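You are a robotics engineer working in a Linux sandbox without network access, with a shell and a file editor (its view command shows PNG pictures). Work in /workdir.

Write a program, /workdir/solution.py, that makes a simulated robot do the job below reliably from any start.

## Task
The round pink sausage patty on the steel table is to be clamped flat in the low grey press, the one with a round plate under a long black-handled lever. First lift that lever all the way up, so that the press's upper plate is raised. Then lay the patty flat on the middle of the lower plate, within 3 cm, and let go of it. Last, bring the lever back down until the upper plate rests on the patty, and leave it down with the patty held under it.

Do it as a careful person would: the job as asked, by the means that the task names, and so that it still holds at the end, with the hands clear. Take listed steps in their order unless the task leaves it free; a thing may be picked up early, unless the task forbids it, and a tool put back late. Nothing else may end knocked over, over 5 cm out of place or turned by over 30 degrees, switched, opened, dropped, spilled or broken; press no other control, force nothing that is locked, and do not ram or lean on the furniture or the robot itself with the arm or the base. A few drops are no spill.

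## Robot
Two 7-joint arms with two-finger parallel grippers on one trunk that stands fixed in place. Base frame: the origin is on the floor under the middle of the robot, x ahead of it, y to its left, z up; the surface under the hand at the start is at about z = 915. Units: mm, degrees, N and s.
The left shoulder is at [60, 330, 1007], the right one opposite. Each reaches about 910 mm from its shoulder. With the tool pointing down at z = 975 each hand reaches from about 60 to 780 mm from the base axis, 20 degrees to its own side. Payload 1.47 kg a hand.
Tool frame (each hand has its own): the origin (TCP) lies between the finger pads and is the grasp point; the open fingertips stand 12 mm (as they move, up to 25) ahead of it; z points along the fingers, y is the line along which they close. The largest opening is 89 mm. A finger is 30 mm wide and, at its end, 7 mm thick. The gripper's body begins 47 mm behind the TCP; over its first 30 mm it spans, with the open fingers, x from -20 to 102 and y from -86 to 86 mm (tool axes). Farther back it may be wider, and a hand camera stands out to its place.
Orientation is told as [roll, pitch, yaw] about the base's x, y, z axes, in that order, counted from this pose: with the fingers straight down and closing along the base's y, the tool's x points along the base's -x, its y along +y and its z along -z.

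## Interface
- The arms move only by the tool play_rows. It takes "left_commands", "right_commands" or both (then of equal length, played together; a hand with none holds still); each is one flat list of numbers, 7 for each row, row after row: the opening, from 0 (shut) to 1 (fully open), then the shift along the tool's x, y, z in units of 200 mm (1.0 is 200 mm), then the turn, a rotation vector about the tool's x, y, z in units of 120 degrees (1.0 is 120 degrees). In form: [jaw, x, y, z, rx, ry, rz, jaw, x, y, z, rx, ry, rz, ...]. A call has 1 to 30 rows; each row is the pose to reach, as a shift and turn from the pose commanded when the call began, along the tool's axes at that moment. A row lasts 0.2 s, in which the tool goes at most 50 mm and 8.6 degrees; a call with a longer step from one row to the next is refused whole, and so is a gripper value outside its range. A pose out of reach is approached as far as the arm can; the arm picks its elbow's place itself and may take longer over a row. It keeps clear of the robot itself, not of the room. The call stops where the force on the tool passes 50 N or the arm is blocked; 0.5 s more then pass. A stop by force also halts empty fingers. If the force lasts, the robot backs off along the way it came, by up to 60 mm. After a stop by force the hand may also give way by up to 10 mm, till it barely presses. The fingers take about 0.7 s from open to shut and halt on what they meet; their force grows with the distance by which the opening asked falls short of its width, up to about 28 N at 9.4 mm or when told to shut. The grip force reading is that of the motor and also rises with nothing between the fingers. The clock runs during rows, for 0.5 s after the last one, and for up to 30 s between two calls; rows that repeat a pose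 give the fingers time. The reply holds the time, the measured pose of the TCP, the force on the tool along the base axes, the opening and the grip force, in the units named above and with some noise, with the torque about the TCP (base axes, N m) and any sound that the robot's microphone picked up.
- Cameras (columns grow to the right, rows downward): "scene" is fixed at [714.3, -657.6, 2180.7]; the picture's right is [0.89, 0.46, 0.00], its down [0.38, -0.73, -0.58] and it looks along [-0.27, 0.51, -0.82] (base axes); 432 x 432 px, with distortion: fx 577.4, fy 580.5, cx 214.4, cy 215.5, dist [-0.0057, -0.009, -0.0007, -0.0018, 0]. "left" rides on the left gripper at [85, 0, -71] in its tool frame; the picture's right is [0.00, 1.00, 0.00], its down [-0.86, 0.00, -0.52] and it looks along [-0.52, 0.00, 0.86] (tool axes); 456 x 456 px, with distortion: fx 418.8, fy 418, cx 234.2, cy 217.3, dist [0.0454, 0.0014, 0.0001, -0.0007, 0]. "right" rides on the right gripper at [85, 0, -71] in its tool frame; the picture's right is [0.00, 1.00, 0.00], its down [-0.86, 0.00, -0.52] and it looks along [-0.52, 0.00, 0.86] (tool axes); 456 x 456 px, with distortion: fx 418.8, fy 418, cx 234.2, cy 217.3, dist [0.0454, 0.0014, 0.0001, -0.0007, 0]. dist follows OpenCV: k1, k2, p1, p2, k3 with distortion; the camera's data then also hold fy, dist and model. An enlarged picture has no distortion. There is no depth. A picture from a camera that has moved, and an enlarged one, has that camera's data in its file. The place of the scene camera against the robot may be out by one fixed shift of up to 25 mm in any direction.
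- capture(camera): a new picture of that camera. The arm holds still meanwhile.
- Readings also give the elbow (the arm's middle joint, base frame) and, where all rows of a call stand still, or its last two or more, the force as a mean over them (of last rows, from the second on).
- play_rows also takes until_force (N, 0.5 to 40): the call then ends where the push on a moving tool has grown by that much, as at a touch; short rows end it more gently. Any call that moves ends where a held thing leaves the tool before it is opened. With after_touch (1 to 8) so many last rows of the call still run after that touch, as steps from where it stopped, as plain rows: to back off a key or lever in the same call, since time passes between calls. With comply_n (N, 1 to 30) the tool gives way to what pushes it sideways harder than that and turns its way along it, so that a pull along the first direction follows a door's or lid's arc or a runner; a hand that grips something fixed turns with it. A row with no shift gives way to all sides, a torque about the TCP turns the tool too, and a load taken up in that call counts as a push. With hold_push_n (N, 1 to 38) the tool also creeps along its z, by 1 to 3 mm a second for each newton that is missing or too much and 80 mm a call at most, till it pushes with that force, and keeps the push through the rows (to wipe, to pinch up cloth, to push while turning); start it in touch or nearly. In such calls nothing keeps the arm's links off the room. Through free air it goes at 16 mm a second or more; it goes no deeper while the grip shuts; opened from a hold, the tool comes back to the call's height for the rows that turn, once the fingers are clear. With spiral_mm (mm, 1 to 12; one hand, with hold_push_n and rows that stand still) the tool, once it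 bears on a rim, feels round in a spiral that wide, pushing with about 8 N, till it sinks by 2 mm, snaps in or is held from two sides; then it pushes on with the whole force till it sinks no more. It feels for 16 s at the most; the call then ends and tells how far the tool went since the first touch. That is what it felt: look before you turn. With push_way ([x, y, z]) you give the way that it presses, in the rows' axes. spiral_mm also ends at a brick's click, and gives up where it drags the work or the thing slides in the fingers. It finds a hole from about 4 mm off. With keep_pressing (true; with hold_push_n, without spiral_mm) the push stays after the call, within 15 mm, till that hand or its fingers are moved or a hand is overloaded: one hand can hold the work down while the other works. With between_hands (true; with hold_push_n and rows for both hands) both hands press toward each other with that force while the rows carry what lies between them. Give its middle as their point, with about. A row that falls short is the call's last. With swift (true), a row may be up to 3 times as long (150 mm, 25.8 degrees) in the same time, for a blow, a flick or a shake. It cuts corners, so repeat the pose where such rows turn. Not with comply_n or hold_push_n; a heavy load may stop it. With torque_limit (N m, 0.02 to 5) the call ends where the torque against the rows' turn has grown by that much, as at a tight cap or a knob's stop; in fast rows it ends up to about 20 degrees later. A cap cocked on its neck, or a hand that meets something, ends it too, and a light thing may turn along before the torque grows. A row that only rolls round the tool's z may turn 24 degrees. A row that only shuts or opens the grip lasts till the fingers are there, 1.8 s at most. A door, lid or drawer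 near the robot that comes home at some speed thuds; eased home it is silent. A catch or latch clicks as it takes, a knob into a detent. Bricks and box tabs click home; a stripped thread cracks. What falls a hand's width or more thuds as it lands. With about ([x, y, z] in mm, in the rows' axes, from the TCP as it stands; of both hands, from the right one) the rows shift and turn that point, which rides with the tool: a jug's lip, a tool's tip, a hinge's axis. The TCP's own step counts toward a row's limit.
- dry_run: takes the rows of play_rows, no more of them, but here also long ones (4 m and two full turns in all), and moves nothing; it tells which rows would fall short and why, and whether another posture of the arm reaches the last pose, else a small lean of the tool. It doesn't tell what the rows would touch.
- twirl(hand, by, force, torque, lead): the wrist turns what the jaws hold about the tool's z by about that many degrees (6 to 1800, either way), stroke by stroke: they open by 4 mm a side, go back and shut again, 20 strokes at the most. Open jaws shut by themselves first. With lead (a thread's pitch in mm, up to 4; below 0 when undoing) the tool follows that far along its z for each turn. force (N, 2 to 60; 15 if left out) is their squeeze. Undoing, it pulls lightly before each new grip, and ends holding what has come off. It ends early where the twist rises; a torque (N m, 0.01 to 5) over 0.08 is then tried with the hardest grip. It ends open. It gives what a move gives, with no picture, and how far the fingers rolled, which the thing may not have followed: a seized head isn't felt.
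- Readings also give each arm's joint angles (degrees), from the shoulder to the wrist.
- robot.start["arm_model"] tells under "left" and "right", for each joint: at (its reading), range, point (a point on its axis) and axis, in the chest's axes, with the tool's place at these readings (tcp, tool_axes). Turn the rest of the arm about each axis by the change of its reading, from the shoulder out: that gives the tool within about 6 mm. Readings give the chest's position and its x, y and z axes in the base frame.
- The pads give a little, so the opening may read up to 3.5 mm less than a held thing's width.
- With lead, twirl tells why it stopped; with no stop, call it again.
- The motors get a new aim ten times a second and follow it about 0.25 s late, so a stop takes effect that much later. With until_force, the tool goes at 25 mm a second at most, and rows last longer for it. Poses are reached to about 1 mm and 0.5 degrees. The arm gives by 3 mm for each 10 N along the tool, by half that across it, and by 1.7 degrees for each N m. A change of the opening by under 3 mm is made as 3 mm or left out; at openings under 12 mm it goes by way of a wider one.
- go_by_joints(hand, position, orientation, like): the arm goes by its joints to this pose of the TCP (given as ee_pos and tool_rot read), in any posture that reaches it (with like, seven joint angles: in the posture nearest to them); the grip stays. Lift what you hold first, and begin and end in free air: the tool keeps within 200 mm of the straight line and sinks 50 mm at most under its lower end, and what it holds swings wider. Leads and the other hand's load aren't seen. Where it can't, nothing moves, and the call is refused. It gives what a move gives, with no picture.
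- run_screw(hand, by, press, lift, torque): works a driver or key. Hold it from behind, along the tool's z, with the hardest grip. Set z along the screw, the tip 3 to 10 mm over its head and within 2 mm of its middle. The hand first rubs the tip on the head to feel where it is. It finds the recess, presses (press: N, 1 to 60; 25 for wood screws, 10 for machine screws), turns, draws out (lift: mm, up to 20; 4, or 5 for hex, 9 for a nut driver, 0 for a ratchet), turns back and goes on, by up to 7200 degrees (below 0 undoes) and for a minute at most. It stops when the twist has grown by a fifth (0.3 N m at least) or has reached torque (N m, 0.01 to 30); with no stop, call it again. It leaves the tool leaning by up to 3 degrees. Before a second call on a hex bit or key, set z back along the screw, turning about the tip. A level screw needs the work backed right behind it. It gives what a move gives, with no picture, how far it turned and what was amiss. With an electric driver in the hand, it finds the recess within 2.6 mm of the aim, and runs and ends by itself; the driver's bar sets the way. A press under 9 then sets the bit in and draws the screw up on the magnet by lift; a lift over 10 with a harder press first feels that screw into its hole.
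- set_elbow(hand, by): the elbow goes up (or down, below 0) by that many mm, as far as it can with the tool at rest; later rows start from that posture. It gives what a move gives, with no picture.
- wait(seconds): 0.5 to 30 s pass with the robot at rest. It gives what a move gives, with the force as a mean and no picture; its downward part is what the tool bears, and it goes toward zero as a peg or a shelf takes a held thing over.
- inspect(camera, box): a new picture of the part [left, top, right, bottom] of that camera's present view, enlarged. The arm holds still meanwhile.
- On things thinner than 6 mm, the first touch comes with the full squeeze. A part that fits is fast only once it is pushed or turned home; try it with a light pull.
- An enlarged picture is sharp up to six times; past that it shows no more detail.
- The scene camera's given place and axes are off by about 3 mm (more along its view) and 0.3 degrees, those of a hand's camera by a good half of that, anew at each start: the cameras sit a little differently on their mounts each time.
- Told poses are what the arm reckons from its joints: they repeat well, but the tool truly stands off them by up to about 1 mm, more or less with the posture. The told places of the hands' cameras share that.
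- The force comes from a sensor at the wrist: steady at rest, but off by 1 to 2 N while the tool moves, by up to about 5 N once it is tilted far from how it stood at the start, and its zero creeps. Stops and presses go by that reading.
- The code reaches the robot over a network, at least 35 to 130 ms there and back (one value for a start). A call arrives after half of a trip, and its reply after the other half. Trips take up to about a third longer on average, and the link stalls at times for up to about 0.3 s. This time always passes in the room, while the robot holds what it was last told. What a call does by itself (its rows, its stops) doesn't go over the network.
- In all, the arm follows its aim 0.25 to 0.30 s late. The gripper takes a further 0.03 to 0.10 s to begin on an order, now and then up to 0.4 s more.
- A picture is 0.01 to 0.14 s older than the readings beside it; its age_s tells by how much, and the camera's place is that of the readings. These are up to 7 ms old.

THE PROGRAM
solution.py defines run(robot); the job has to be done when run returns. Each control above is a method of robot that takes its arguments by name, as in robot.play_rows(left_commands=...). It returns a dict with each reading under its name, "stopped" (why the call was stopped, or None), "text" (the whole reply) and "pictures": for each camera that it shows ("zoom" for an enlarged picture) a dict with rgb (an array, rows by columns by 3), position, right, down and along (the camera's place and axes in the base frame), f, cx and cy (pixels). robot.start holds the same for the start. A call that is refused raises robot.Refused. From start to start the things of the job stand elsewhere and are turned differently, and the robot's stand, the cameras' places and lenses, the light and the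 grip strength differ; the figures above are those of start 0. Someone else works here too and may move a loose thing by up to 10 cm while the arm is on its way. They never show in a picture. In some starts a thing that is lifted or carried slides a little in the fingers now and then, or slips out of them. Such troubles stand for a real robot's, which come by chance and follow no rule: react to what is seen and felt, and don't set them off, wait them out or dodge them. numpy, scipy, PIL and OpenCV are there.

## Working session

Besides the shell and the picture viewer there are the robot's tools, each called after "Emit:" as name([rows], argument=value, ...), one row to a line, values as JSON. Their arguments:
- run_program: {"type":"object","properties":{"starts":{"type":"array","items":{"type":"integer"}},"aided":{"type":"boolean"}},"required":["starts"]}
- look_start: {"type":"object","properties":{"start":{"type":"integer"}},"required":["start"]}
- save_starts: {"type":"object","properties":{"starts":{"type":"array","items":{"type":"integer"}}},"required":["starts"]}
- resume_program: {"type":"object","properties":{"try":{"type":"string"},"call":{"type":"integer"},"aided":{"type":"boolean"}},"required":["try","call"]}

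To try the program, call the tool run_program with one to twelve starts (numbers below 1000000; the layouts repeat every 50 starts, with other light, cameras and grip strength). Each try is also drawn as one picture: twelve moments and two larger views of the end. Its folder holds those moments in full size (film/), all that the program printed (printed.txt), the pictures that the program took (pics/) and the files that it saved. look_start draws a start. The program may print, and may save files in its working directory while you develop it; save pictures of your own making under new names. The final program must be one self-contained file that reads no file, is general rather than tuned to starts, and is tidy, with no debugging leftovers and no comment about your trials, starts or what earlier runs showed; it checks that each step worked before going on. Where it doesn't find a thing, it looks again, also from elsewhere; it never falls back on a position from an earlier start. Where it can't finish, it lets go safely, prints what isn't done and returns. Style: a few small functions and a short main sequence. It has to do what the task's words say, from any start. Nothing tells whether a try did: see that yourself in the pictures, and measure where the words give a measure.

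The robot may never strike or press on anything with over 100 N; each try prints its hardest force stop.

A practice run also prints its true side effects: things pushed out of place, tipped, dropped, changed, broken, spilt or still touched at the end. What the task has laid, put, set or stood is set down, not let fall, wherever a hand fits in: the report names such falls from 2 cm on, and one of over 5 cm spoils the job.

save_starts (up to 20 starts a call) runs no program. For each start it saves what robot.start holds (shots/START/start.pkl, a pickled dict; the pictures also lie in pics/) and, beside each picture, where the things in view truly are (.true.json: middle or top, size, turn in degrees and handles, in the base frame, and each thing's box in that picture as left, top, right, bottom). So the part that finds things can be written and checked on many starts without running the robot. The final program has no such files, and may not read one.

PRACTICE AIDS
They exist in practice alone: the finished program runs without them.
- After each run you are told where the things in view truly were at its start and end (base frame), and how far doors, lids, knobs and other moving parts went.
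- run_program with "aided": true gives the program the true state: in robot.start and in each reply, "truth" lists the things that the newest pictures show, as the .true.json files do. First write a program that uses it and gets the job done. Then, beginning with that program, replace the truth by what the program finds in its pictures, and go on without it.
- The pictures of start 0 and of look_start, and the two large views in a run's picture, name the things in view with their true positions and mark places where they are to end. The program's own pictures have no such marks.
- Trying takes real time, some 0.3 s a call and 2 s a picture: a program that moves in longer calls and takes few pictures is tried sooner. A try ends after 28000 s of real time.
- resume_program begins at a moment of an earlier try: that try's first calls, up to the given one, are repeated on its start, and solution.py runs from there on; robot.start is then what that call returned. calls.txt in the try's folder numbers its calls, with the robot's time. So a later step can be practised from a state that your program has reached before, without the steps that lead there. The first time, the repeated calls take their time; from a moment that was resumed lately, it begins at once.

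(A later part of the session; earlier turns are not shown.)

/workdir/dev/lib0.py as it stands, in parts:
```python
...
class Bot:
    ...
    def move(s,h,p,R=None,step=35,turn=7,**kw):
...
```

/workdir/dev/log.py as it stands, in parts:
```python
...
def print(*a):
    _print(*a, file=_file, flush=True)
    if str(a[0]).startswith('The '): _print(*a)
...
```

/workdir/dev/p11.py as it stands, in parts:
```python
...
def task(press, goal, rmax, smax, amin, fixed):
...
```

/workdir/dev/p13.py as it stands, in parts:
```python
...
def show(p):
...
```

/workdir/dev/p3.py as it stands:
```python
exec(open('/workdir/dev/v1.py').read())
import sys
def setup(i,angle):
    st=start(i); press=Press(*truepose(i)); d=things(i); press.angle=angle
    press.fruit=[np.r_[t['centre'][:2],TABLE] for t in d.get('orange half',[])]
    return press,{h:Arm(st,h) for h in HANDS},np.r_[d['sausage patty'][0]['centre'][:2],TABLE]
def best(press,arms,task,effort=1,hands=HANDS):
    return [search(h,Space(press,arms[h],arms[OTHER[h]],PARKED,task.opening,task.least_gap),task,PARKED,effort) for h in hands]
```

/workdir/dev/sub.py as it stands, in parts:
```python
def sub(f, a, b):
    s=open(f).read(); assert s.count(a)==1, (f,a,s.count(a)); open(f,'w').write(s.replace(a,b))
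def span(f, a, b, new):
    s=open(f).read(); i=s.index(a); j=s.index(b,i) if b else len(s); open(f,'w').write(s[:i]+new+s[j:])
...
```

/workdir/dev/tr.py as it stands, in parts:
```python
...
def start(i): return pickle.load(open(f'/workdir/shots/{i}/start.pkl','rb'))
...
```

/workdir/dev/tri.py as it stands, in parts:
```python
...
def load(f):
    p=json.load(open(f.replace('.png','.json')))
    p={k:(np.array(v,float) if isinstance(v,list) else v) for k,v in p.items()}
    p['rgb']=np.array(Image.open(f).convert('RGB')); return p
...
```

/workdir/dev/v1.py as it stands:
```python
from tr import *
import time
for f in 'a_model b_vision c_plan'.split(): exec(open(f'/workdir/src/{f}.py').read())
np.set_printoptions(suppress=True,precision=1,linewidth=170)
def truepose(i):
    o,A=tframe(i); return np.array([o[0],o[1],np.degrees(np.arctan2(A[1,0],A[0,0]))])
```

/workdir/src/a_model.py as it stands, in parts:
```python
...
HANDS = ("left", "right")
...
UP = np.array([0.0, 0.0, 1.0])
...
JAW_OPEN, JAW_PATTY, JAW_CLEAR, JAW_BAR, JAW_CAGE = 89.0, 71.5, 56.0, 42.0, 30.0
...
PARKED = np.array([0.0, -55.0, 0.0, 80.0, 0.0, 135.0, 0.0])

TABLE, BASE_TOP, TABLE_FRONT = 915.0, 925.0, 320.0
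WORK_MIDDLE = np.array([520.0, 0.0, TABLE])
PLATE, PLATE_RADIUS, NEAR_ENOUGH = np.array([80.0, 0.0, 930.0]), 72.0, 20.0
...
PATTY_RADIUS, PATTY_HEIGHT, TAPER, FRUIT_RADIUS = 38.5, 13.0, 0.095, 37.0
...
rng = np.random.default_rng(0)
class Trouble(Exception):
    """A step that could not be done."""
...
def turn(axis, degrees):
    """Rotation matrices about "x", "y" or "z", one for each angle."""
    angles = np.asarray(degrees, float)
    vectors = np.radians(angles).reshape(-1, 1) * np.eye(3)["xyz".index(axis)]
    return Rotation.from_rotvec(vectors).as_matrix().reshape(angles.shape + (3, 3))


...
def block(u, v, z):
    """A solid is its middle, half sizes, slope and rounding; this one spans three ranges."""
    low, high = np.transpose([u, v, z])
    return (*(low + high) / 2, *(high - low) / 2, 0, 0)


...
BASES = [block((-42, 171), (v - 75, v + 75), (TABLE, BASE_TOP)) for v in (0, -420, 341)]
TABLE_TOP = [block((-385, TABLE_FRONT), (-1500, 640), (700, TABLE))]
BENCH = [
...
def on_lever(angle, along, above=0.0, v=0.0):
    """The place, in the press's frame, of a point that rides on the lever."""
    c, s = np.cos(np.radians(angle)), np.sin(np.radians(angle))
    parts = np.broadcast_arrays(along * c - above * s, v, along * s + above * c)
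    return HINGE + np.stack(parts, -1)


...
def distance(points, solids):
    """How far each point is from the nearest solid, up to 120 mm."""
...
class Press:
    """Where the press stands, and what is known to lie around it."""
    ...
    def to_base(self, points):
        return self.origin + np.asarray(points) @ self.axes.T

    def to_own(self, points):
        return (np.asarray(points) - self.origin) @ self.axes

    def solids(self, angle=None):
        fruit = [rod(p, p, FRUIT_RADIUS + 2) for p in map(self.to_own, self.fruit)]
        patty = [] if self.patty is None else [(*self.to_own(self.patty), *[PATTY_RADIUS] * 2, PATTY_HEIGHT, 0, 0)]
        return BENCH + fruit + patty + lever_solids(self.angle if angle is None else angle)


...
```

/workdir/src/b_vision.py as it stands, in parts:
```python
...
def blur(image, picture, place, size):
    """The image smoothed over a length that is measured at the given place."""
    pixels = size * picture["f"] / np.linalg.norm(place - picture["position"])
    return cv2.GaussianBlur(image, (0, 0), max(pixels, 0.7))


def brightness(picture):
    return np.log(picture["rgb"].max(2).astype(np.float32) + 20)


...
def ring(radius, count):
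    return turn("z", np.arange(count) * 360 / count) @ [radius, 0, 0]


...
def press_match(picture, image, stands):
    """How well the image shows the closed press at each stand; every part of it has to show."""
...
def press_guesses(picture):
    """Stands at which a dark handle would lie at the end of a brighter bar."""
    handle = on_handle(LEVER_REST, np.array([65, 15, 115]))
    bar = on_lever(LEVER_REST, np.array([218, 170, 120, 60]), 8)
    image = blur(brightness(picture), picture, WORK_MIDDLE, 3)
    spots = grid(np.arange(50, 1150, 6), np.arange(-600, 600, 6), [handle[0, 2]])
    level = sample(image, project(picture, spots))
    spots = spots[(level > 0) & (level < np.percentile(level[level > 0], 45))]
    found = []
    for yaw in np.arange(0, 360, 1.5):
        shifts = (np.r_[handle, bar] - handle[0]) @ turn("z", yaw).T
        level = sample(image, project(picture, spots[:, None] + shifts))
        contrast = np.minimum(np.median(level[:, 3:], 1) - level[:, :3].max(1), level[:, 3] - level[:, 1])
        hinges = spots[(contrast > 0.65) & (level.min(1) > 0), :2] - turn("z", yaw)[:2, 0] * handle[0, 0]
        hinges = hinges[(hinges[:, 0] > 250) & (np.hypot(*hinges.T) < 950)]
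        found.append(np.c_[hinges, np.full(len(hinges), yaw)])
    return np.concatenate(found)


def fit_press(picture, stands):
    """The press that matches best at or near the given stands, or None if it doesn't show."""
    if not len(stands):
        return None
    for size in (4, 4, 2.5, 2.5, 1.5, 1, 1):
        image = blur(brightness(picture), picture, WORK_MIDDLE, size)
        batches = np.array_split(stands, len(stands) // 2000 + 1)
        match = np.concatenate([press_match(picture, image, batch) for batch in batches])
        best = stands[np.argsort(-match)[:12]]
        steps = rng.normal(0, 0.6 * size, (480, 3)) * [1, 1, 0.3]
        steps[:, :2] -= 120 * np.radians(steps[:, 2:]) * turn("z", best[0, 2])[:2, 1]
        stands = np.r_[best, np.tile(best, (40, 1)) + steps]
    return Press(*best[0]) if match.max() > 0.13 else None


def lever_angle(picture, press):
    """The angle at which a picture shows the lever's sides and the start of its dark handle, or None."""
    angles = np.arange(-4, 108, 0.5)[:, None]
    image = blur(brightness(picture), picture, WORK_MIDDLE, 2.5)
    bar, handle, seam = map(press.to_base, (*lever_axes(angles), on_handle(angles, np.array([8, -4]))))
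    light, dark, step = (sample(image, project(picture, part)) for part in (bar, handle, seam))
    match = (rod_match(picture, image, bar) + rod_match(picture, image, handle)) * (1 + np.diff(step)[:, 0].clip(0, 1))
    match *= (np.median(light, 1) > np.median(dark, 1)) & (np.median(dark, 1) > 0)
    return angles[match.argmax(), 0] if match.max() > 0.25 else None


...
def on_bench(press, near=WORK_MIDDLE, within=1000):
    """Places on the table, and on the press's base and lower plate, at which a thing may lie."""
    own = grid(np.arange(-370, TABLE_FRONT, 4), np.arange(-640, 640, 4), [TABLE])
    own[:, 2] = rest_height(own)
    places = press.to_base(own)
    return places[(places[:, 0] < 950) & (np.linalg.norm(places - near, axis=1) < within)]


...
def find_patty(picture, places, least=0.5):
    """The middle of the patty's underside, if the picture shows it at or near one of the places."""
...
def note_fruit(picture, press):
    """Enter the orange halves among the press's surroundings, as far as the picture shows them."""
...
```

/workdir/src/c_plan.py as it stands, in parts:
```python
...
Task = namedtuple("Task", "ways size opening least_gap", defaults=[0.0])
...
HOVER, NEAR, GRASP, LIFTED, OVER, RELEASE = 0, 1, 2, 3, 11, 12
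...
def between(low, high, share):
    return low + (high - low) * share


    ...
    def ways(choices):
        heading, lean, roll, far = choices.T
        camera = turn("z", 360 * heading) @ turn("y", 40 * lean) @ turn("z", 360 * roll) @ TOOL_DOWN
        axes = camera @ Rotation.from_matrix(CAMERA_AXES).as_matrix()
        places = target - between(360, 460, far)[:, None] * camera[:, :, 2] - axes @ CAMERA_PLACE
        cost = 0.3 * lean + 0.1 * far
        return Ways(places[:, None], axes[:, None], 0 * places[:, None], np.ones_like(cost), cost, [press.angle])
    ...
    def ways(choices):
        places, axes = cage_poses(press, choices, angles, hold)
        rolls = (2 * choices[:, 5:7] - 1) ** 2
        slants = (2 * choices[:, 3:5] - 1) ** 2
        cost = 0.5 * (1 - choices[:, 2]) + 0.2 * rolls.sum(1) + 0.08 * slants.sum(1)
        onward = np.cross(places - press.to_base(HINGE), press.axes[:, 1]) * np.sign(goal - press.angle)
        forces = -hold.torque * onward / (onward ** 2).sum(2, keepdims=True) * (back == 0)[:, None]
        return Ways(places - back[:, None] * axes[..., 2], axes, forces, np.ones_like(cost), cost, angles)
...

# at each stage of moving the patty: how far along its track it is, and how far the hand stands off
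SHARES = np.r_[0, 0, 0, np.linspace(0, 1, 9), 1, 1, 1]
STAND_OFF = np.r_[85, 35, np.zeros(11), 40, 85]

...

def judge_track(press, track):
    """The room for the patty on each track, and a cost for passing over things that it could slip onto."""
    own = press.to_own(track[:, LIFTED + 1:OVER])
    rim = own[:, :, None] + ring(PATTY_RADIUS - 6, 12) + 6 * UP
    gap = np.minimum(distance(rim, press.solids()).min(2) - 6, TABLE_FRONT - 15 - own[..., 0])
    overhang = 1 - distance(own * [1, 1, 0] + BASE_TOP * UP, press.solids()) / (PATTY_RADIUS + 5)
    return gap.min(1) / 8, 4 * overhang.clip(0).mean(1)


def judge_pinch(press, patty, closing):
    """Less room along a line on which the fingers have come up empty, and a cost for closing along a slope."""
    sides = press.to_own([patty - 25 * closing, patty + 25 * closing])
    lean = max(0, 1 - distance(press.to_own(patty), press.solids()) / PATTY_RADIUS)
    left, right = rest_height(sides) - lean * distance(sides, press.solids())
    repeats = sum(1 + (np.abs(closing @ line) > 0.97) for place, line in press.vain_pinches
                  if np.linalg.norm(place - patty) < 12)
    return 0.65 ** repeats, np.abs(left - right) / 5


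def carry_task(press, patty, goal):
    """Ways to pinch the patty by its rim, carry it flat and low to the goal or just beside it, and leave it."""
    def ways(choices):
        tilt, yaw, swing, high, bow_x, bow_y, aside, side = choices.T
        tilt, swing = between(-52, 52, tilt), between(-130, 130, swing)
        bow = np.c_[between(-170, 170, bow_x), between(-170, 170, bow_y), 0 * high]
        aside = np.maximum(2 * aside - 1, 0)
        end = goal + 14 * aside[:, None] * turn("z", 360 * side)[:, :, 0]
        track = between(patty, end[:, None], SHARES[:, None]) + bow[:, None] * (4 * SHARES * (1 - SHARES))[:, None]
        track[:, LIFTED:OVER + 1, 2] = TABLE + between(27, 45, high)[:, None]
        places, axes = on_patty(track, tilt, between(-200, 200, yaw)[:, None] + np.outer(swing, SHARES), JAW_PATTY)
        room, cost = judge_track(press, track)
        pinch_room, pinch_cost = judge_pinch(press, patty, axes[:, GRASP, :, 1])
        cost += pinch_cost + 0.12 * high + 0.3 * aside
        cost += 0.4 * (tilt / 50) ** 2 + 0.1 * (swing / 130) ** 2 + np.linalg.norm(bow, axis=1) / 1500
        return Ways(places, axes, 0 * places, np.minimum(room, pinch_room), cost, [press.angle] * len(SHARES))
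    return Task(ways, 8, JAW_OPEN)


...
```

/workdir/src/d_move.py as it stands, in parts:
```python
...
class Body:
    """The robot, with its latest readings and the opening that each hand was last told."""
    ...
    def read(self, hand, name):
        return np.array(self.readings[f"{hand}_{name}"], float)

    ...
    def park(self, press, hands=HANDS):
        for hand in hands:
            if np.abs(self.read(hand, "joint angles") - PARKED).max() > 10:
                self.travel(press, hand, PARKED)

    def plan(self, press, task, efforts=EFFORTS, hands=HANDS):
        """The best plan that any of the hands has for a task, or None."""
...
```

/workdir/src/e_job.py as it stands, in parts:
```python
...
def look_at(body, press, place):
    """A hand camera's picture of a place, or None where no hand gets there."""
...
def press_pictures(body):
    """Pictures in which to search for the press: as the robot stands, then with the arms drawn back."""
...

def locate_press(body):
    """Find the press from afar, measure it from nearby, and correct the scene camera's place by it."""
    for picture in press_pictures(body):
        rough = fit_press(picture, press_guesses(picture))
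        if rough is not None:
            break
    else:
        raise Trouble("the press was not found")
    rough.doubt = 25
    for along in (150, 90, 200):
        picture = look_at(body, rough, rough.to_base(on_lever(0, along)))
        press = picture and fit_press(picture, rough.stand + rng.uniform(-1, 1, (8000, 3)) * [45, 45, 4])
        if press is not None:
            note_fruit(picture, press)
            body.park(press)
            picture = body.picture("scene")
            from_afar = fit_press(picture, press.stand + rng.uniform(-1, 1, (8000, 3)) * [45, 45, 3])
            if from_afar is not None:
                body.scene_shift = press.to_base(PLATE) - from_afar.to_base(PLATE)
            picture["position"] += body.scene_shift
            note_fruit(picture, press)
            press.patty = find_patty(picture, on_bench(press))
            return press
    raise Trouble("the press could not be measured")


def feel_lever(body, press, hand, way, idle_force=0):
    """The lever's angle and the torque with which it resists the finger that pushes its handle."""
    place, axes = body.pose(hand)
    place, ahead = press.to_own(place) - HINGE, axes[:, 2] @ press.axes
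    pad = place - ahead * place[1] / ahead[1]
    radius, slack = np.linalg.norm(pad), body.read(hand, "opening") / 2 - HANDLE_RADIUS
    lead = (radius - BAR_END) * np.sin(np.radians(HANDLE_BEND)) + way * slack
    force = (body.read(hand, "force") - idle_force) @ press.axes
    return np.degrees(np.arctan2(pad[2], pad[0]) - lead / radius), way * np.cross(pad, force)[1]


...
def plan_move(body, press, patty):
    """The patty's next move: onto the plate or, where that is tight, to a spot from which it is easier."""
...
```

Emit:
save_starts(starts=[1041,1042,1043,1044,1045,1046,1047,1048,1049,1050,1051,1052,1053,1054,1055,1056,1057,1058,1059,1060])

```text
shots/1041: start.pkl, pics/000_scene.true.json, pics/000_right.true.json, pics/000_left.true.json
shots/1042: start.pkl, pics/000_scene.true.json, pics/000_right.true.json, pics/000_left.true.json
shots/1043: start.pkl, pics/000_scene.true.json, pics/000_right.true.json, pics/000_left.true.json
shots/1044: start.pkl, pics/000_scene.true.json, pics/000_right.true.json, pics/000_left.true.json
shots/1045: start.pkl, pics/000_scene.true.json, pics/000_right.true.json, pics/000_left.true.json
shots/1046: start.pkl, pics/000_scene.true.json, pics/000_right.true.json, pics/000_left.true.json
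shots/1047: start.pkl, pics/000_scene.true.json, pics/000_right.true.json, pics/000_left.true.json
shots/1048: start.pkl, pics/000_scene.true.json, pics/000_right.true.json, pics/000_left.true.json
shots/1049: start.pkl, pics/000_scene.true.json, pics/000_right.true.json, pics/000_left.true.json
shots/1050: start.pkl, pics/000_scene.true.json, pics/000_right.true.json, pics/000_left.true.json
shots/1051: start.pkl, pics/000_scene.true.json, pics/000_right.true.json, pics/000_left.true.json
shots/1052: start.pkl, pics/000_scene.true.json, pics/000_right.true.json, pics/000_left.true.json
shots/1053: start.pkl, pics/000_scene.true.json, pics/000_right.true.json, pics/000_left.true.json
shots/1054: start.pkl, pics/000_scene.true.json, pics/000_right.true.json, pics/000_left.true.json
shots/1055: start.pkl, pics/000_scene.true.json, pics/000_right.true.json, pics/000_left.true.json
shots/1056: start.pkl, pics/000_scene.true.json, pics/000_right.true.json, pics/000_left.true.json
shots/1057: start.pkl, pics/000_scene.true.json, pics/000_right.true.json, pics/000_left.true.json
shots/1058: start.pkl, pics/000_scene.true.json, pics/000_right.true.json, pics/000_left.true.json
shots/1059: start.pkl, pics/000_scene.true.json, pics/000_right.true.json, pics/000_left.true.json
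shots/1060: start.pkl, pics/000_scene.true.json, pics/000_right.true.json, pics/000_left.true.json
```

Emit:
save_starts(starts=[1061,1062,1063,1064,1065,1066,1067,1068,1069,1070,1071,1072,1073,1074,1075,1076,1077,1078,1079,1080])

```text
shots/1061: start.pkl, pics/000_scene.true.json, pics/000_right.true.json, pics/000_left.true.json
shots/1062: start.pkl, pics/000_scene.true.json, pics/000_right.true.json, pics/000_left.true.json
shots/1063: start.pkl, pics/000_scene.true.json, pics/000_right.true.json, pics/000_left.true.json
shots/1064: start.pkl, pics/000_scene.true.json, pics/000_right.true.json, pics/000_left.true.json
shots/1065: start.pkl, pics/000_scene.true.json, pics/000_right.true.json, pics/000_left.true.json
shots/1066: start.pkl, pics/000_scene.true.json, pics/000_right.true.json, pics/000_left.true.json
shots/1067: start.pkl, pics/000_scene.true.json, pics/000_right.true.json, pics/000_left.true.json
shots/1068: start.pkl, pics/000_scene.true.json, pics/000_right.true.json, pics/000_left.true.json
shots/1069: start.pkl, pics/000_scene.true.json, pics/000_right.true.json, pics/000_left.true.json
shots/1070: start.pkl, pics/000_scene.true.json, pics/000_right.true.json, pics/000_left.true.json
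shots/1071: start.pkl, pics/000_scene.true.json, pics/000_right.true.json, pics/000_left.true.json
shots/1072: start.pkl, pics/000_scene.true.json, pics/000_right.true.json, pics/000_left.true.json
shots/1073: start.pkl, pics/000_scene.true.json, pics/000_right.true.json, pics/000_left.true.json
shots/1074: start.pkl, pics/000_scene.true.json, pics/000_right.true.json, pics/000_left.true.json
shots/1075: start.pkl, pics/000_scene.true.json, pics/000_right.true.json, pics/000_left.true.json
shots/1076: start.pkl, pics/000_scene.true.json, pics/000_right.true.json, pics/000_left.true.json
shots/1077: start.pkl, pics/000_scene.true.json, pics/000_right.true.json, pics/000_left.true.json
shots/1078: start.pkl, pics/000_scene.true.json, pics/000_right.true.json, pics/000_left.true.json
shots/1079: start.pkl, pics/000_scene.true.json, pics/000_right.true.json, pics/000_left.true.json
shots/1080: start.pkl, pics/000_scene.true.json, pics/000_right.true.json, pics/000_left.true.json
```

Emit:
save_starts(starts=[1081,1083,1084,1085,1086,1087,1088,1089,1090,1091,1092,1093,1094,1095,1096,1097,1098,1099,1110,1160])

```text
shots/1081: start.pkl, pics/000_scene.true.json, pics/000_right.true.json, pics/000_left.true.json
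shots/1083: start.pkl, pics/000_scene.true.json, pics/000_right.true.json, pics/000_left.true.json
shots/1084: start.pkl, pics/000_scene.true.json, pics/000_right.true.json, pics/000_left.true.json
shots/1085: start.pkl, pics/000_scene.true.json, pics/000_right.true.json, pics/000_left.true.json
shots/1086: start.pkl, pics/000_scene.true.json, pics/000_right.true.json, pics/000_left.true.json
shots/1087: start.pkl, pics/000_scene.true.json, pics/000_right.true.json, pics/000_left.true.json
shots/1088: start.pkl, pics/000_scene.true.json, pics/000_right.true.json, pics/000_left.true.json
shots/1089: start.pkl, pics/000_scene.true.json, pics/000_right.true.json, pics/000_left.true.json
shots/1090: start.pkl, pics/000_scene.true.json, pics/000_right.true.json, pics/000_left.true.json
shots/1091: start.pkl, pics/000_scene.true.json, pics/000_right.true.json, pics/000_left.true.json
shots/1092: start.pkl, pics/000_scene.true.json, pics/000_right.true.json, pics/000_left.true.json
shots/1093: start.pkl, pics/000_scene.true.json, pics/000_right.true.json, pics/000_left.true.json
shots/1094: start.pkl, pics/000_scene.true.json, pics/000_right.true.json, pics/000_left.true.json
shots/1095: start.pkl, pics/000_scene.true.json, pics/000_right.true.json, pics/000_left.true.json
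shots/1096: start.pkl, pics/000_scene.true.json, pics/000_right.true.json, pics/000_left.true.json
shots/1097: start.pkl, pics/000_scene.true.json, pics/000_right.true.json, pics/000_left.true.json
shots/1098: start.pkl, pics/000_scene.true.json, pics/000_right.true.json, pics/000_left.true.json
shots/1099: start.pkl, pics/000_scene.true.json, pics/000_right.true.json, pics/000_left.true.json
shots/1110: start.pkl, pics/000_scene.true.json, pics/000_right.true.json, pics/000_left.true.json
shots/1160: start.pkl, pics/000_scene.true.json, pics/000_right.true.json, pics/000_left.true.json
```

```bash
cd /workdir/dev && python3 - <<'EOF'
from sub import *
span(B, "def fit_press(picture, stands):", "def lever_angle(", '''def refine_stand(picture, stands):
    """How well the press matches at the best stand near the given ones, and that stand."""
    for size in (4, 4, 2.5, 2.5, 1.5, 1, 1):
        match = press_match(picture, blur(brightness(picture), picture, WORK_MIDDLE, size), stands)
        best = stands[np.argsort(-match)[:12]]
        steps = rng.normal(0, 0.6 * size, (40 * len(best), 3)) * [1, 1, 0.3]
        steps[:, :2] -= 120 * np.radians(steps[:, 2:]) * turn("z", best[0, 2])[:2, 1]
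        stands = np.r_[best, np.tile(best, (40, 1)) + steps]
    return match.max(), *best[0]


def fit_press(picture, stands):
    """The press that matches best at or near the given stands, or None if it doesn't show."""
    image = blur(brightness(picture), picture, WORK_MIDDLE, 4)
    match = [m for k in range(0, len(stands), 2000) for m in press_match(picture, image, stands[k:k + 2000])]
    stands, fits = stands[np.argsort(match)[::-1]], [(0, 0, 0, 0)]
    while len(stands) and len(fits) <= 16:
        alike = np.linalg.norm((stands - stands[0]) * [1, 1, 4], axis=1) < 50
        fits.append(refine_stand(picture, stands[alike][:12]))
        stands = stands[~alike]
    best, *stand = max(fits)
    return Press(*stand) if best > 0.13 else None


''')
EOF
grep -n "def lever_angle" -B3 -A2 ../src/b_vision.py; cat sub.py
cat > g2.py <<'EOF'
from p3 import *
import glob
files=sorted(glob.glob('/workdir/shots/*/pics/000_scene.png'))+sorted(glob.glob('/workdir/runs/03[02]_*/pics/001_scene.png'))
rs=refine_stand; log=[]
def refine_stand(p,s):
    v=rs(p,s); log.append(v); return v
for f in files[int(sys.argv[1])::2]:
    i=int(f.split('/')[3].split('start')[-1]); pic=load(f); tp=truepose(i%50); log.clear(); t=time.process_time()
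    c=press_guesses(pic); P=fit_press(pic,c); t=time.process_time()-t
    L=np.array(log); e=L[:,1:]-tp; e[:,2]=(e[:,2]+180)%360-180
    near=(np.linalg.norm(e[:,:2],axis=1)<45)&(np.abs(e[:,2])<5)
    print(i,len(c),'rank',np.flatnonzero(near)[:1],'true %.3f false %.3f'%(L[near,0].max(initial=0),L[~near,0].max(initial=0)),'OK' if near[L[:,0].argmax()] and P else 'BAD',e[L[:,0].argmax()],'%.1fs'%t,flush=True)
EOF
export OMP_NUM_THREADS=1; (python3 g2.py 0 > g2a.txt & python3 g2.py 1 > g2b.txt; wait); cat g2a.txt g2b.txt | sort -k6 -n | head -30; cat g2?.txt | wc -l; grep -c BAD g2?.txt
```

```text
131-    return Press(*stand) if best > 0.13 else None
132-
133-
134:def lever_angle(picture, press):
135-    """The angle at which a picture shows the lever's sides and the start of its dark handle, or None."""
136-    angles = np.arange(-4, 108, 0.5)[:, None]
def sub(f, a, b):
    s=open(f).read(); assert s.count(a)==1, (f,a,s.count(a)); open(f,'w').write(s.replace(a,b))
def span(f, a, b, new):
    s=open(f).read(); i=s.index(a); j=s.index(b,i) if b else len(s); open(f,'w').write(s[:i]+new+s[j:])
A,B,C,D,E=['/workdir/src/'+n for n in 'a_model.py b_vision.py c_plan.py d_move.py e_job.py'.split()]
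0
g2a.txt:0
g2b.txt:0Traceback (most recent call last):
  File "/workdir/dev/g2.py", line 10, in <module>
    L=np.array(log); e=L[:,1:]-tp; e[:,2]=(e[:,2]+180)%360-180
                       ~^^^^^^
IndexError: too many indices for array: array is 1-dimensional, but 2 were indexed
Traceback (most recent call last):
  File "/workdir/dev/g2.py", line 10, in <module>
    L=np.array(log); e=L[:,1:]-tp; e[:,2]=(e[:,2]+180)%360-180
                       ~^^^^^^
IndexError: too many indices for array: array is 1-dimensional, but 2 were indexed
```

```bash
cd /workdir/dev && sed -i '1s/.*/exec(open("p3.py").read())/' g2.py && export OMP_NUM_THREADS=1; (python3 g2.py 0 > g2a.txt & python3 g2.py 1 > g2b.txt; wait); cat g2a.txt g2b.txt | sed 's/\[ */[/' | sort -k6 -n | head -30; cat g2?.txt | wc -l; grep -c BAD g2?.txt
```

```text
1093 42665 rank [1] true 0.180 false 0.149 OK [8.7 9.1 0.3] 3.2s
1067 35079 rank [1] true 0.182 false 0.141 OK [ 11.9 -10.    0. ] 3.4s
419 33411 rank [0] true 0.184 false 0.128 OK [-9.9 22.2  0.4] 3.0s
47 26702 rank [0] true 0.184 false 0.098 OK [ 5.3  8.4 -1.2] 3.2s
63 23799 rank [0] true 0.186 false 0.089 OK [-16.3  -0.3   0.1] 2.5s
1085 35939 rank [0] true 0.188 false 0.129 OK [-11.6 -21.1  -0.9] 3.2s
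25 41360 rank [1] true 0.189 false 0.150 OK [12.   2.2  0.5] 3.5s
1008 41188 rank [0] true 0.190 false 0.125 OK [ 11.7 -14.2  -0.2] 3.8s
1019 35626 rank [0] true 0.190 false 0.128 OK [-12.3 -16.9  -1. ] 3.7s
1066 34538 rank [0] true 0.190 false 0.089 OK [-5.3  8.1 -0.7] 3.3s
97 38619 rank [0] true 0.191 false 0.128 OK [ 5.7 -7.9  0.6] 3.4s
1098 29674 rank [0] true 0.193 false 0.138 OK [-20.6   3.3  -0.3] 3.3s
1110 32655 rank [0] true 0.193 false 0.167 OK [ -3.1 -15.6  -0.4] 3.4s
1074 32438 rank [1] true 0.194 false 0.151 OK [-1.3 15.1 -0.2] 3.1s
1043 34960 rank [0] true 0.195 false 0.116 OK [-17.1   2.5   0.5] 3.6s
460 36327 rank [1] true 0.196 false 0.135 OK [  5.5 -11.4   0.4] 3.4s
11 37245 rank [0] true 0.197 false 0.095 OK [-10.8  13.3  -0.3] 3.7s
40 27925 rank [0] true 0.197 false 0.106 OK [-18.7  -8.3  -1.2] 3.5s
0 24819 rank [0] true 0.199 false 0.101 OK [ 8.1 15.1  0.7] 3.9s
1042 36452 rank [1] true 0.199 false 0.143 OK [ -1.2 -21.2   0.4] 3.4s
1060 37114 rank [0] true 0.199 false 0.111 OK [19.1  7.   0.2] 3.6s
14 37767 rank [0] true 0.199 false 0.133 OK [15.4  3.3 -0.5] 3.3s
86 29098 rank [0] true 0.200 false 0.109 OK [-19.4   6.8  -1.1] 2.9s
20 34718 rank [0] true 0.201 false 0.084 OK [12.9  1.1 -0.8] 3.0s
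1009 35173 rank [0] true 0.204 false 0.101 OK [14.3  8.2  1.4] 3.5s
1049 23063 rank [0] true 0.204 false 0.098 OK [ 5.9 15.4  1.1] 2.9s
1051 27536 rank [0] true 0.204 false 0.114 OK [-20.6 -10.4  -1. ] 3.4s
1055 32599 rank [0] true 0.204 false 0.102 OK [16.2 -4.1 -1.4] 3.3s
24 34310 rank [0] true 0.206 false 0.117 OK [ 0.5 -0.3 -0.9] 3.4s
1027 37408 rank [0] true 0.207 false 0.094 OK [-7.7 12.2 -1. ] 3.2s
173
g2a.txt:0
g2b.txt:0
```

```bash
cd /workdir/dev && python3 - <<'EOF'
from sub import *
sub(A, "TABLE, BASE_TOP, TABLE_FRONT = 915.0, 925.0, 320.0", "TABLE, BASE_TOP, TABLE_BACK, TABLE_FRONT = 915.0, 925.0, -385.0, 320.0")
sub(A, "block((-385, TABLE_FRONT), (-1500, 640)", "block((TABLE_BACK, TABLE_FRONT), (-1500, 640)")
sub(B, '''"""Stands at which a dark handle would lie at the end of a brighter bar."""''', '''"""Stands at which a dark handle would lie at the end of a brighter bar, with the table clear of the robot."""''')
sub(B, '''        hinges = hinges[(hinges[:, 0] > 250) & (np.hypot(*hinges.T) < 950)]
''', '''        u = (np.array([[0, 330], [0, -330]]) - hinges[:, None]) @ turn("z", yaw)[:2, 0]
        hinges = hinges[((u > TABLE_FRONT).all(1) | (u < TABLE_BACK).all(1)) & (np.hypot(*hinges.T) < 950)]
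''')
span(E, "def locate_press(body):", "def feel_lever(", '''def measure_press(body, rough):
    """The press as a hand's camera shows it from nearby, or None if it isn't where it seemed to be."""
    rough.doubt = 25
    for along in (150, 90, 200):
        picture = look_at(body, rough, rough.to_base(on_lever(0, along)))
        press = picture and fit_press(picture, rough.stand + rng.uniform(-1, 1, (8000, 3)) * [45, 45, 4])
        if press is not None:
            note_fruit(picture, press)
            return press
    return None


def survey(body, press):
    """Correct the scene camera's place by the measured press, and note the loose things that it shows."""
    body.park(press)
    picture = body.picture("scene")
    from_afar = fit_press(picture, press.stand + rng.uniform(-1, 1, (8000, 3)) * [45, 45, 3])
    if from_afar is not None:
        body.scene_shift = press.to_base(PLATE) - from_afar.to_base(PLATE)
    picture["position"] += body.scene_shift
    note_fruit(picture, press)
    press.patty = find_patty(picture, on_bench(press))


def locate_press(body):
    """Find the press from afar and measure it from nearby."""
    for picture in press_pictures(body):
        rough = fit_press(picture, press_guesses(picture))
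        press = rough and measure_press(body, rough)
        if press is not None:
            survey(body, press)
            return press
    raise Trouble("the press was not found")


''')
EOF
python3 - <<'EOF'
exec(open("p3.py").read())
for i in ALL:
    p=Press(*truepose(i)); print(i,p.to_own([[0,330,0],[0,-330,0]])[:,0],end='; ')
EOF
export OMP_NUM_THREADS=1; (python3 g2.py 0 > g2a.txt & python3 g2.py 1 > g2b.txt; wait); echo; cat g2a.txt g2b.txt | sed 's/\[ */[/' | awk '{print $6-$8, $0}' | sort -n | head -12;  cat g2?.txt | sed 's/\[ */[/' | sort -k8 -n | tail -5; cat g2?.txt | wc -l; grep -c BAD g2?.txt
```

```text
0 [592.8 539.1]; 1 [616.3 601.3]; 2 [639.3 650.1]; 3 [564.7 627. ]; 4 [635.2 639.5]; 5 [650.3 577.4]; 6 [591.8 628.3]; 7 [-616.7 -588.7]; 8 [641.3 652.1]; 9 [673.4 626.1]; 10 [635.4 571. ]; 11 [598.2 611.1]; 12 [556.6 580.2]; 13 [533.8 591.8]; 14 [649.4 617.1]; 15 [571.  583.9]; 16 [564.5 624.7]; 17 [627.4 674.5]; 18 [564.7 644.2]; 19 [662.3 617.1]; 20 [602.5 555.3]; 21 [594.8 637.7]; 22 [632.1 621.4]; 23 [-578.2 -621.2]; 24 [658.8 585.9]; 25 [655.  663.6]; 26 [574.6 600.4]; 27 [599.9 625.7]; 28 [608.4 647.1]; 29 [603.3 607.6]; 30 [-556.4 -625.1]; 31 [631.8 560.8]; 33 [577.4 635.4]; 34 [603.9 623.2]; 35 [651.4 649.3]; 36 [641.6 570.6]; 37 [536.1 594.1]; 38 [649.  580.1]; 39 [605.3 637.5]; 40 [626.4 624.2]; 41 [606.3 591.3]; 42 [655.2 625.2]; 43 [673. 602.]; 44 [597.7 599.9]; 45 [646. 618.]; 46 [605.5 635.6]; 47 [597.6 631.9]; 48 [604.6 531.5]; 49 [570.8 566.5]; 
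0.033 1023 9211 rank [0] true 0.175 false 0.142 OK [  2.4 -12.1   4.4] 3.8s
0.05 1043 14469 rank [0] true 0.195 false 0.145 OK [-17.1   2.5   0.6] 3.7s
0.056 1098 15844 rank [0] true 0.193 false 0.137 OK [-20.4   3.3  -0.4] 2.9s
0.065 1066 18373 rank [0] true 0.190 false 0.125 OK [-5.4  8.1 -0.7] 3.5s
0.066 1027 22866 rank [0] true 0.206 false 0.140 OK [-7.7 11.9 -1.1] 3.5s
0.066 1083 20333 rank [0] true 0.247 false 0.181 OK [-18.4  11.9   0.3] 3.2s
0.068 419 19734 rank [0] true 0.185 false 0.117 OK [-9.8 22.5  0.5] 3.3s
0.069 180 6780 rank [0] true 0.278 false 0.209 OK [ 8.1 22.9  1.3] 3.1s
0.07 20 19890 rank [0] true 0.202 false 0.132 OK [11.2  1.1 -0.8] 2.9s
0.074 1001 17786 rank [0] true 0.208 false 0.134 OK [-14.6  -1.6  -0.2] 3.4s
0.074 86 16591 rank [0] true 0.201 false 0.127 OK [-19.9   8.4  -0.8] 2.7s
0.076 460 20092 rank [0] true 0.195 false 0.119 OK [  5.4 -11.2   0.4] 3.2s
430 13055 rank [0] true 0.246 false 0.152 OK [ -0.7 -13.   -0.2] 3.8s
1080 18085 rank [0] true 0.301 false 0.160 OK [14.  -5.9  0. ] 3.6s
6 11500 rank [0] true 0.305 false 0.179 OK [11.  -3.4 -0.1] 3.7s
1083 20333 rank [0] true 0.247 false 0.181 OK [-18.4  11.9   0.3] 3.2s
180 6780 rank [0] true 0.278 false 0.209 OK [ 8.1 22.9  1.3] 3.1s
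173
g2a.txt:0
g2b.txt:0
```

```bash
cd /workdir/dev && python3 - <<'EOF'
from sub import *
sub(B, "(stands - stands[0]) * [1, 1, 4], axis=1) < 50", "(stands - stands[0]) * [1, 1, 5], axis=1) < 25")
sub(B, "len(fits) <= 16", "len(fits) <= 24")
sub(E, "(8000, 3)) * [45, 45, 4]", "(12000, 3)) * [45, 45, 6]")
EOF
export OMP_NUM_THREADS=1; (python3 g2.py 0 > g2a.txt & python3 g2.py 1 > g2b.txt; wait); echo; cat g2a.txt g2b.txt | sed 's/\[ */[/' | awk '{print $6-$8, $0}' | sort -n | head -8; cat g2?.txt | wc -l; grep -c BAD g2?.txt; grep -h '^1023 ' g2?.txt; cat g2?.txt | sed -E 's/.*OK \[//; s/\].*//' | awk '{a=$3<0?-$3:$3; if(a>m)m=a; d=sqrt($1*$1+$2*$2); if(d>n)n=d} END{print m,n}'
```

```text
0.043 26 12137 rank [0] true 0.229 false 0.186 OK [-29.6  -6.9   1.1] 4.0s
0.047 1043 14469 rank [0] true 0.195 false 0.148 OK [-16.9   2.8   0.6] 3.8s
0.054 1085 20414 rank [0] true 0.188 false 0.134 OK [-11.7 -21.1  -0.9] 3.8s
0.061 1023 9211 rank [0] true 0.213 false 0.152 OK [1.4 3.5 1.5] 4.9s
0.064 1083 20333 rank [0] true 0.247 false 0.183 OK [-18.4  11.8   0.3] 3.6s
0.065 1066 18373 rank [0] true 0.191 false 0.126 OK [-5.3  8.1 -0.7] 4.3s
0.066 419 19734 rank [0] true 0.184 false 0.118 OK [-9.6 22.5  0.4] 4.0s
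0.066 86 16591 rank [0] true 0.200 false 0.134 OK [-19.3   7.   -1.1] 3.3s
173
g2a.txt:0
g2b.txt:0
1023 9211 rank [0] true 0.213 false 0.152 OK [1.4 3.5 1.5] 4.9s
1.6 31.36
```

```bash
cd /workdir/dev && cat > g3.py <<'EOF'
exec(open("p3.py").read())
for f in 'd_move e_job'.split(): exec(open(f'/workdir/src/{f}.py').read())
class R: pass
def fake(i):
    r=R(); r.start=dict(start(i))
    b=Body(r)
    for h in HANDS: b.readings[h+'_joint angles']=PARKED
    return b
def clearance(press,move,patty):
    tracks=[]
    global judge_track
    jt=judge_track
    def spy(p,t): tracks.append(t); return jt(p,t)
    judge_track=spy; move.task(press,patty,move.goal).ways(move.plan.choice[None]); judge_track=jt
    if not tracks: return -1
    t=tracks[0][0,LIFTED:OVER+1]; fine=np.concatenate([np.linspace(a,b,10) for a,b in zip(t,t[1:])])
    return distance(press.to_own(fine)*[1,1,0]+BASE_TOP*UP,press.solids()).min()
if __name__=='__main__':
  for i in map(int,sys.argv[1:]):
    press,_,patty=setup(i,100); b=fake(i); out=[]; t=time.process_time()
    for n in range(4):
        m=plan_move(b,press,patty)
        if m.plan is None: out.append('NONE'); break
        out.append(f'{m.task.__name__[:5]} {m.plan.hand[0]} from {press.to_own(patty)[:2].round()} room {m.plan.room:.2f} clear {clearance(press,m,patty):.0f}')
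        patty=m.goal
        if np.linalg.norm(patty-press.to_base(PLATE))<1: break
    print(i,' | '.join(out),'%.0fs'%(time.process_time()-t),flush=True)
EOF
export OMP_NUM_THREADS=1; (python3 g3.py 30 30 30 30 7 7 23 23 $(seq 0 2 28) > g3a.txt & python3 g3.py $(seq 1 2 49) $(seq 34 2 48) > g3b.txt; wait); cat g3a.txt g3b.txt
```

```text
30 carry l from [-172. -341.] room 1.00 clear 0 | carry l from [-70. 170.] room 1.00 clear 60 25s
30 carry l from [-172. -341.] room 0.98 clear 0 | carry l from [-70. 170.] room 1.00 clear 63 27s
30 carry l from [-172. -341.] room 0.94 clear 8 | carry l from [-70. 170.] room 1.00 clear 53 26s
30 carry l from [-172. -341.] room 1.00 clear 0 | carry l from [-70. 170.] room 0.99 clear 64 26s
7 carry r from [ -82. -402.] room 0.70 clear 49 8s
7 carry r from [ -82. -402.] room 0.59 clear 42 8s
23 carry l from [-106. -398.] room 1.00 clear 21 | carry l from [-70. 170.] room 0.83 clear 64 23s
23 carry l from [-106. -398.] room 0.90 clear 33 | carry l from [-70. 170.] room 0.86 clear 56 22s
0 carry l from [ -62. -308.] room 1.00 clear 41 2s
2 carry l from [   9. -288.] room 1.00 clear 50 2s
4 carry l from [   9. -261.] room 1.00 clear 57 2s
6 carry l from [  59. -123.] room 1.00 clear 64 2s
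8 carry l from [  69. -248.] room 1.00 clear 64 2s
10 carry l from [  28. -252.] room 1.00 clear 64 2s
12 carry l from [ -35. -306.] room 1.00 clear 41 2s
14 carry l from [  76. -290.] room 1.00 clear 63 2s
16 carry l from [  17. -247.] room 1.00 clear 49 2s
18 carry l from [ -47. -189.] room 1.00 clear 64 2s
20 carry l from [  43. -240.] room 1.00 clear 62 2s
22 carry l from [278. -24.] room 1.00 clear 64 2s
24 carry l from [   7. -244.] room 1.00 clear 64 1s
26 carry l from [  15. -223.] room 1.00 clear 44 1s
28 carry l from [ -18. -173.] room 1.00 clear 58 2s
1 carry l from [  10. -216.] room 1.00 clear 28 2s
3 carry r from [ 184. -139.] room 1.00 clear 64 2s
5 carry l from [ -49. -115.] room 1.00 clear 63 1s
7 carry r from [ -82. -402.] room 0.78 clear 48 7s
9 carry l from [  14. -253.] room 1.00 clear 57 2s
11 carry l from [   9. -255.] room 1.00 clear 64 2s
13 carry r from [ -19. -133.] room 1.00 clear 54 2s
15 carry l from [ 192. -303.] room 1.00 clear 64 2s
17 carry r from [  64. -177.] room 1.00 clear 61 2s
19 carry l from [   9. -258.] room 1.00 clear 57 2s
21 carry r from [  18. -179.] room 1.00 clear 64 2s
23 carry l from [-106. -398.] room 0.95 clear 31 | carry l from [-70. 170.] room 0.80 clear 64 22s
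25 carry l from [ -41. -277.] room 1.00 clear 62 2s
27 carry l from [ -49. -175.] room 1.00 clear 48 2s
29 carry l from [  -9. -162.] room 1.00 clear 64 2s
31 carry l from [  27. -147.] room 1.00 clear 64 2s
33 carry l from [   6. -225.] room 1.00 clear 51 2s
35 carry l from [ -26. -265.] room 1.00 clear 51 2s
37 carry r from [ 198. -174.] room 1.00 clear 64 2s
39 carry r from [ 122. -278.] room 1.00 clear 51 2s
41 slide l from [ -81. -352.] room 1.00 clear -1 | carry l from [-141. -388.] room 1.00 clear 35 70s
43 carry r from [ -60. -147.] room 1.00 clear 52 2s
45 carry l from [  80. -304.] room 1.00 clear 63 2s
47 carry l from [ -38. -242.] room 1.00 clear 42 2s
49 carry r from [218. -61.] room 1.00 clear 64 2s
34 carry l from [ -58. -136.] room 1.00 clear 62 1s
36 carry r from [ 135. -153.] room 1.00 clear 64 2s
38 carry l from [ -49. -262.] room 1.00 clear 54 2s
40 carry l from [ -18. -302.] room 1.00 clear 64 1s
42 carry l from [  21. -175.] room 1.00 clear 64 2s
44 carry l from [  56. -299.] room 1.00 clear 64 1s
46 carry l from [ -48. -169.] room 1.00 clear 64 2s
48 carry l from [  30. -260.] room 1.00 clear 64 2s
```

```bash
cd /workdir/dev && python3 - <<'EOF'
from sub import *
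span(C, "def judge_track(press, track):", "def judge_pinch(", '''def judge_track(press, track):
    """The room for the patty on each track, and a cost; both tell against passing over what it could slip onto."""
    own = press.to_own(track[:, LIFTED:OVER + 1])
    rim = own[:, 1:-1, None] + ring(PATTY_RADIUS - 6, 12) + 6 * UP
    gap = np.minimum(distance(rim, press.solids()).min(2) - 6, TABLE_FRONT - 15 - own[:, 1:-1, 0])
    below = np.hstack([own[:, 1:-1], (own[:, 1:] + own[:, :-1]) / 2]) * [1, 1, 0] + BASE_TOP * UP
    beside = distance(below, press.solids())
    room = np.minimum(gap.min(1) / 8, np.interp(beside.min(1), [0, 10, 32], [0.2, 0.3, 1]))
    return room, 4 * (1 - beside / (PATTY_RADIUS + 5)).clip(0).mean(1)


''')
sub(C, '''        tilt, yaw, swing, high, bow_x, bow_y, aside, side = choices.T
''', '''        tilt, yaw, swing, high, aside, side = choices[:, :6].T
''')
sub(C, '''        bow = np.c_[between(-170, 170, bow_x), between(-170, 170, bow_y), 0 * high]
''', '''        bends = 170 * (2 * choices[:, 6:].reshape(-1, 2, 2) - 1) ** [[1], [3]] @ np.eye(2, 3)
''')
sub(C, '''        track = between(patty, end[:, None], SHARES[:, None]) + bow[:, None] * (4 * SHARES * (1 - SHARES))[:, None]
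''', '''        track = between(patty, end[:, None], SHARES[:, None]) + BOW_AND_WAVE @ bends
''')
sub(C, "np.linalg.norm(bow, axis=1) / 1500", "np.linalg.norm(bends, axis=(1, 2)) / 1500")
sub(C, "return Task(ways, 8, JAW_OPEN)", "return Task(ways, 10, JAW_OPEN)")
sub(C, '''# at each stage of moving the patty: how far along its track it is, and how far the hand stands off
SHARES = np.r_[0, 0, 0, np.linspace(0, 1, 9), 1, 1, 1]
''', '''# at each stage of moving the patty: how far along it is, how its track may bend, and how far the hand stands off
SHARES = np.r_[0, 0, 0, np.linspace(0, 1, 9), 1, 1, 1]
BOW_AND_WAVE = 4 * (SHARES * (1 - SHARES))[:, None] * np.c_[SHARES ** 0, 2 - 4 * SHARES]
''')
EOF
export OMP_NUM_THREADS=1; (python3 g3.py 30 30 30 30 7 7 23 23 $(seq 0 2 28) > g3a.txt & python3 g3.py $(seq 1 2 49) $(seq 34 2 48) 7 7 30 > g3b.txt; wait); cat g3a.txt g3b.txt | awk '$0 !~ /room 1.00 clear [456][0-9] [0-9]s/'
```

```text
30 carry l from [-172. -341.] room 0.62 clear 9 9s
30 carry l from [-172. -341.] room 0.66 clear 15 10s
30 carry l from [-172. -341.] room 0.63 clear 12 11s
30 carry l from [-172. -341.] room 0.63 clear 11 9s
7 carry r from [ -82. -402.] room 0.51 clear 44 13s
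7 carry r from [ -82. -402.] room 0.55 clear 53 12s
23 carry l from [-106. -398.] room 0.64 clear 15 10s
23 carry l from [-106. -398.] room 0.58 clear 42 10s
7 carry r from [ -82. -402.] room 0.62 clear 43 9s
23 carry l from [-106. -398.] room 0.71 clear 33 4s
41 slide l from [ -81. -352.] room 1.00 clear -1 | carry l from [-141. -388.] room 1.00 clear 40 75s
7 carry r from [ -82. -402.] room 0.51 clear 47 15s
7 carry r from [ -82. -402.] room 0.65 clear 51 8s
30 carry l from [-172. -341.] room 0.66 clear 15 11s
```

```bash
cd /workdir/dev && python3 - <<'EOF'
from sub import *
sub(C, '''    below = np.hstack([own[:, 1:-1], (own[:, 1:] + own[:, :-1]) / 2]) * [1, 1, 0] + BASE_TOP * UP
''', '''    below = np.hstack(np.linspace(own[:, :-1], own[:, 1:], 4)[1:])[:, 1:] * [1, 1, 0] + BASE_TOP * UP
''')
sub(C, "[0, 10, 32], [0.2, 0.3, 1]", "[0, 22, 38], [0.2, 0.4, 1]")
EOF
export OMP_NUM_THREADS=1; (python3 g3.py 30 30 30 30 7 7 23 23 $(seq 0 2 28) > g3a.txt & python3 g3.py $(seq 1 2 49) $(seq 34 2 48) 7 7 30 > g3b.txt; wait); cat g3a.txt g3b.txt | awk '$0 !~ /room 1.00 clear [456][0-9] [0-9]s/'
```

```text
30 carry l from [-172. -341.] room 1.00 clear 40 | carry l from [-70. 170.] room 1.00 clear 69 30s
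30 carry l from [-172. -341.] room 1.00 clear 43 | carry l from [-70. 170.] room 0.93 clear 59 25s
30 carry l from [-172. -341.] room 0.60 clear 23 10s
30 carry l from [-172. -341.] room 0.64 clear 29 10s
7 carry r from [ -82. -402.] room 0.56 clear 42 8s
7 carry r from [ -82. -402.] room 1.00 clear 49 | carry r from [  60. -140.] room 0.96 clear 74 26s
23 carry l from [-106. -398.] room 0.59 clear 39 8s
23 carry l from [-106. -398.] room 0.58 clear 29 8s
0 carry l from [ -62. -308.] room 1.00 clear 37 1s
5 carry l from [ -49. -115.] room 0.97 clear 44 1s
7 carry r from [ -82. -402.] room 0.61 clear 45 10s
23 carry l from [-106. -398.] room 0.65 clear 35 10s
41 slide l from [ -81. -352.] room 1.00 clear -1 | carry l from [-141. -388.] room 1.00 clear 41 72s
7 carry r from [ -82. -402.] room 0.71 clear 49 5s
7 carry r from [ -82. -402.] room 0.61 clear 40 8s
30 carry l from [-172. -341.] room 0.58 clear 18 11s
```

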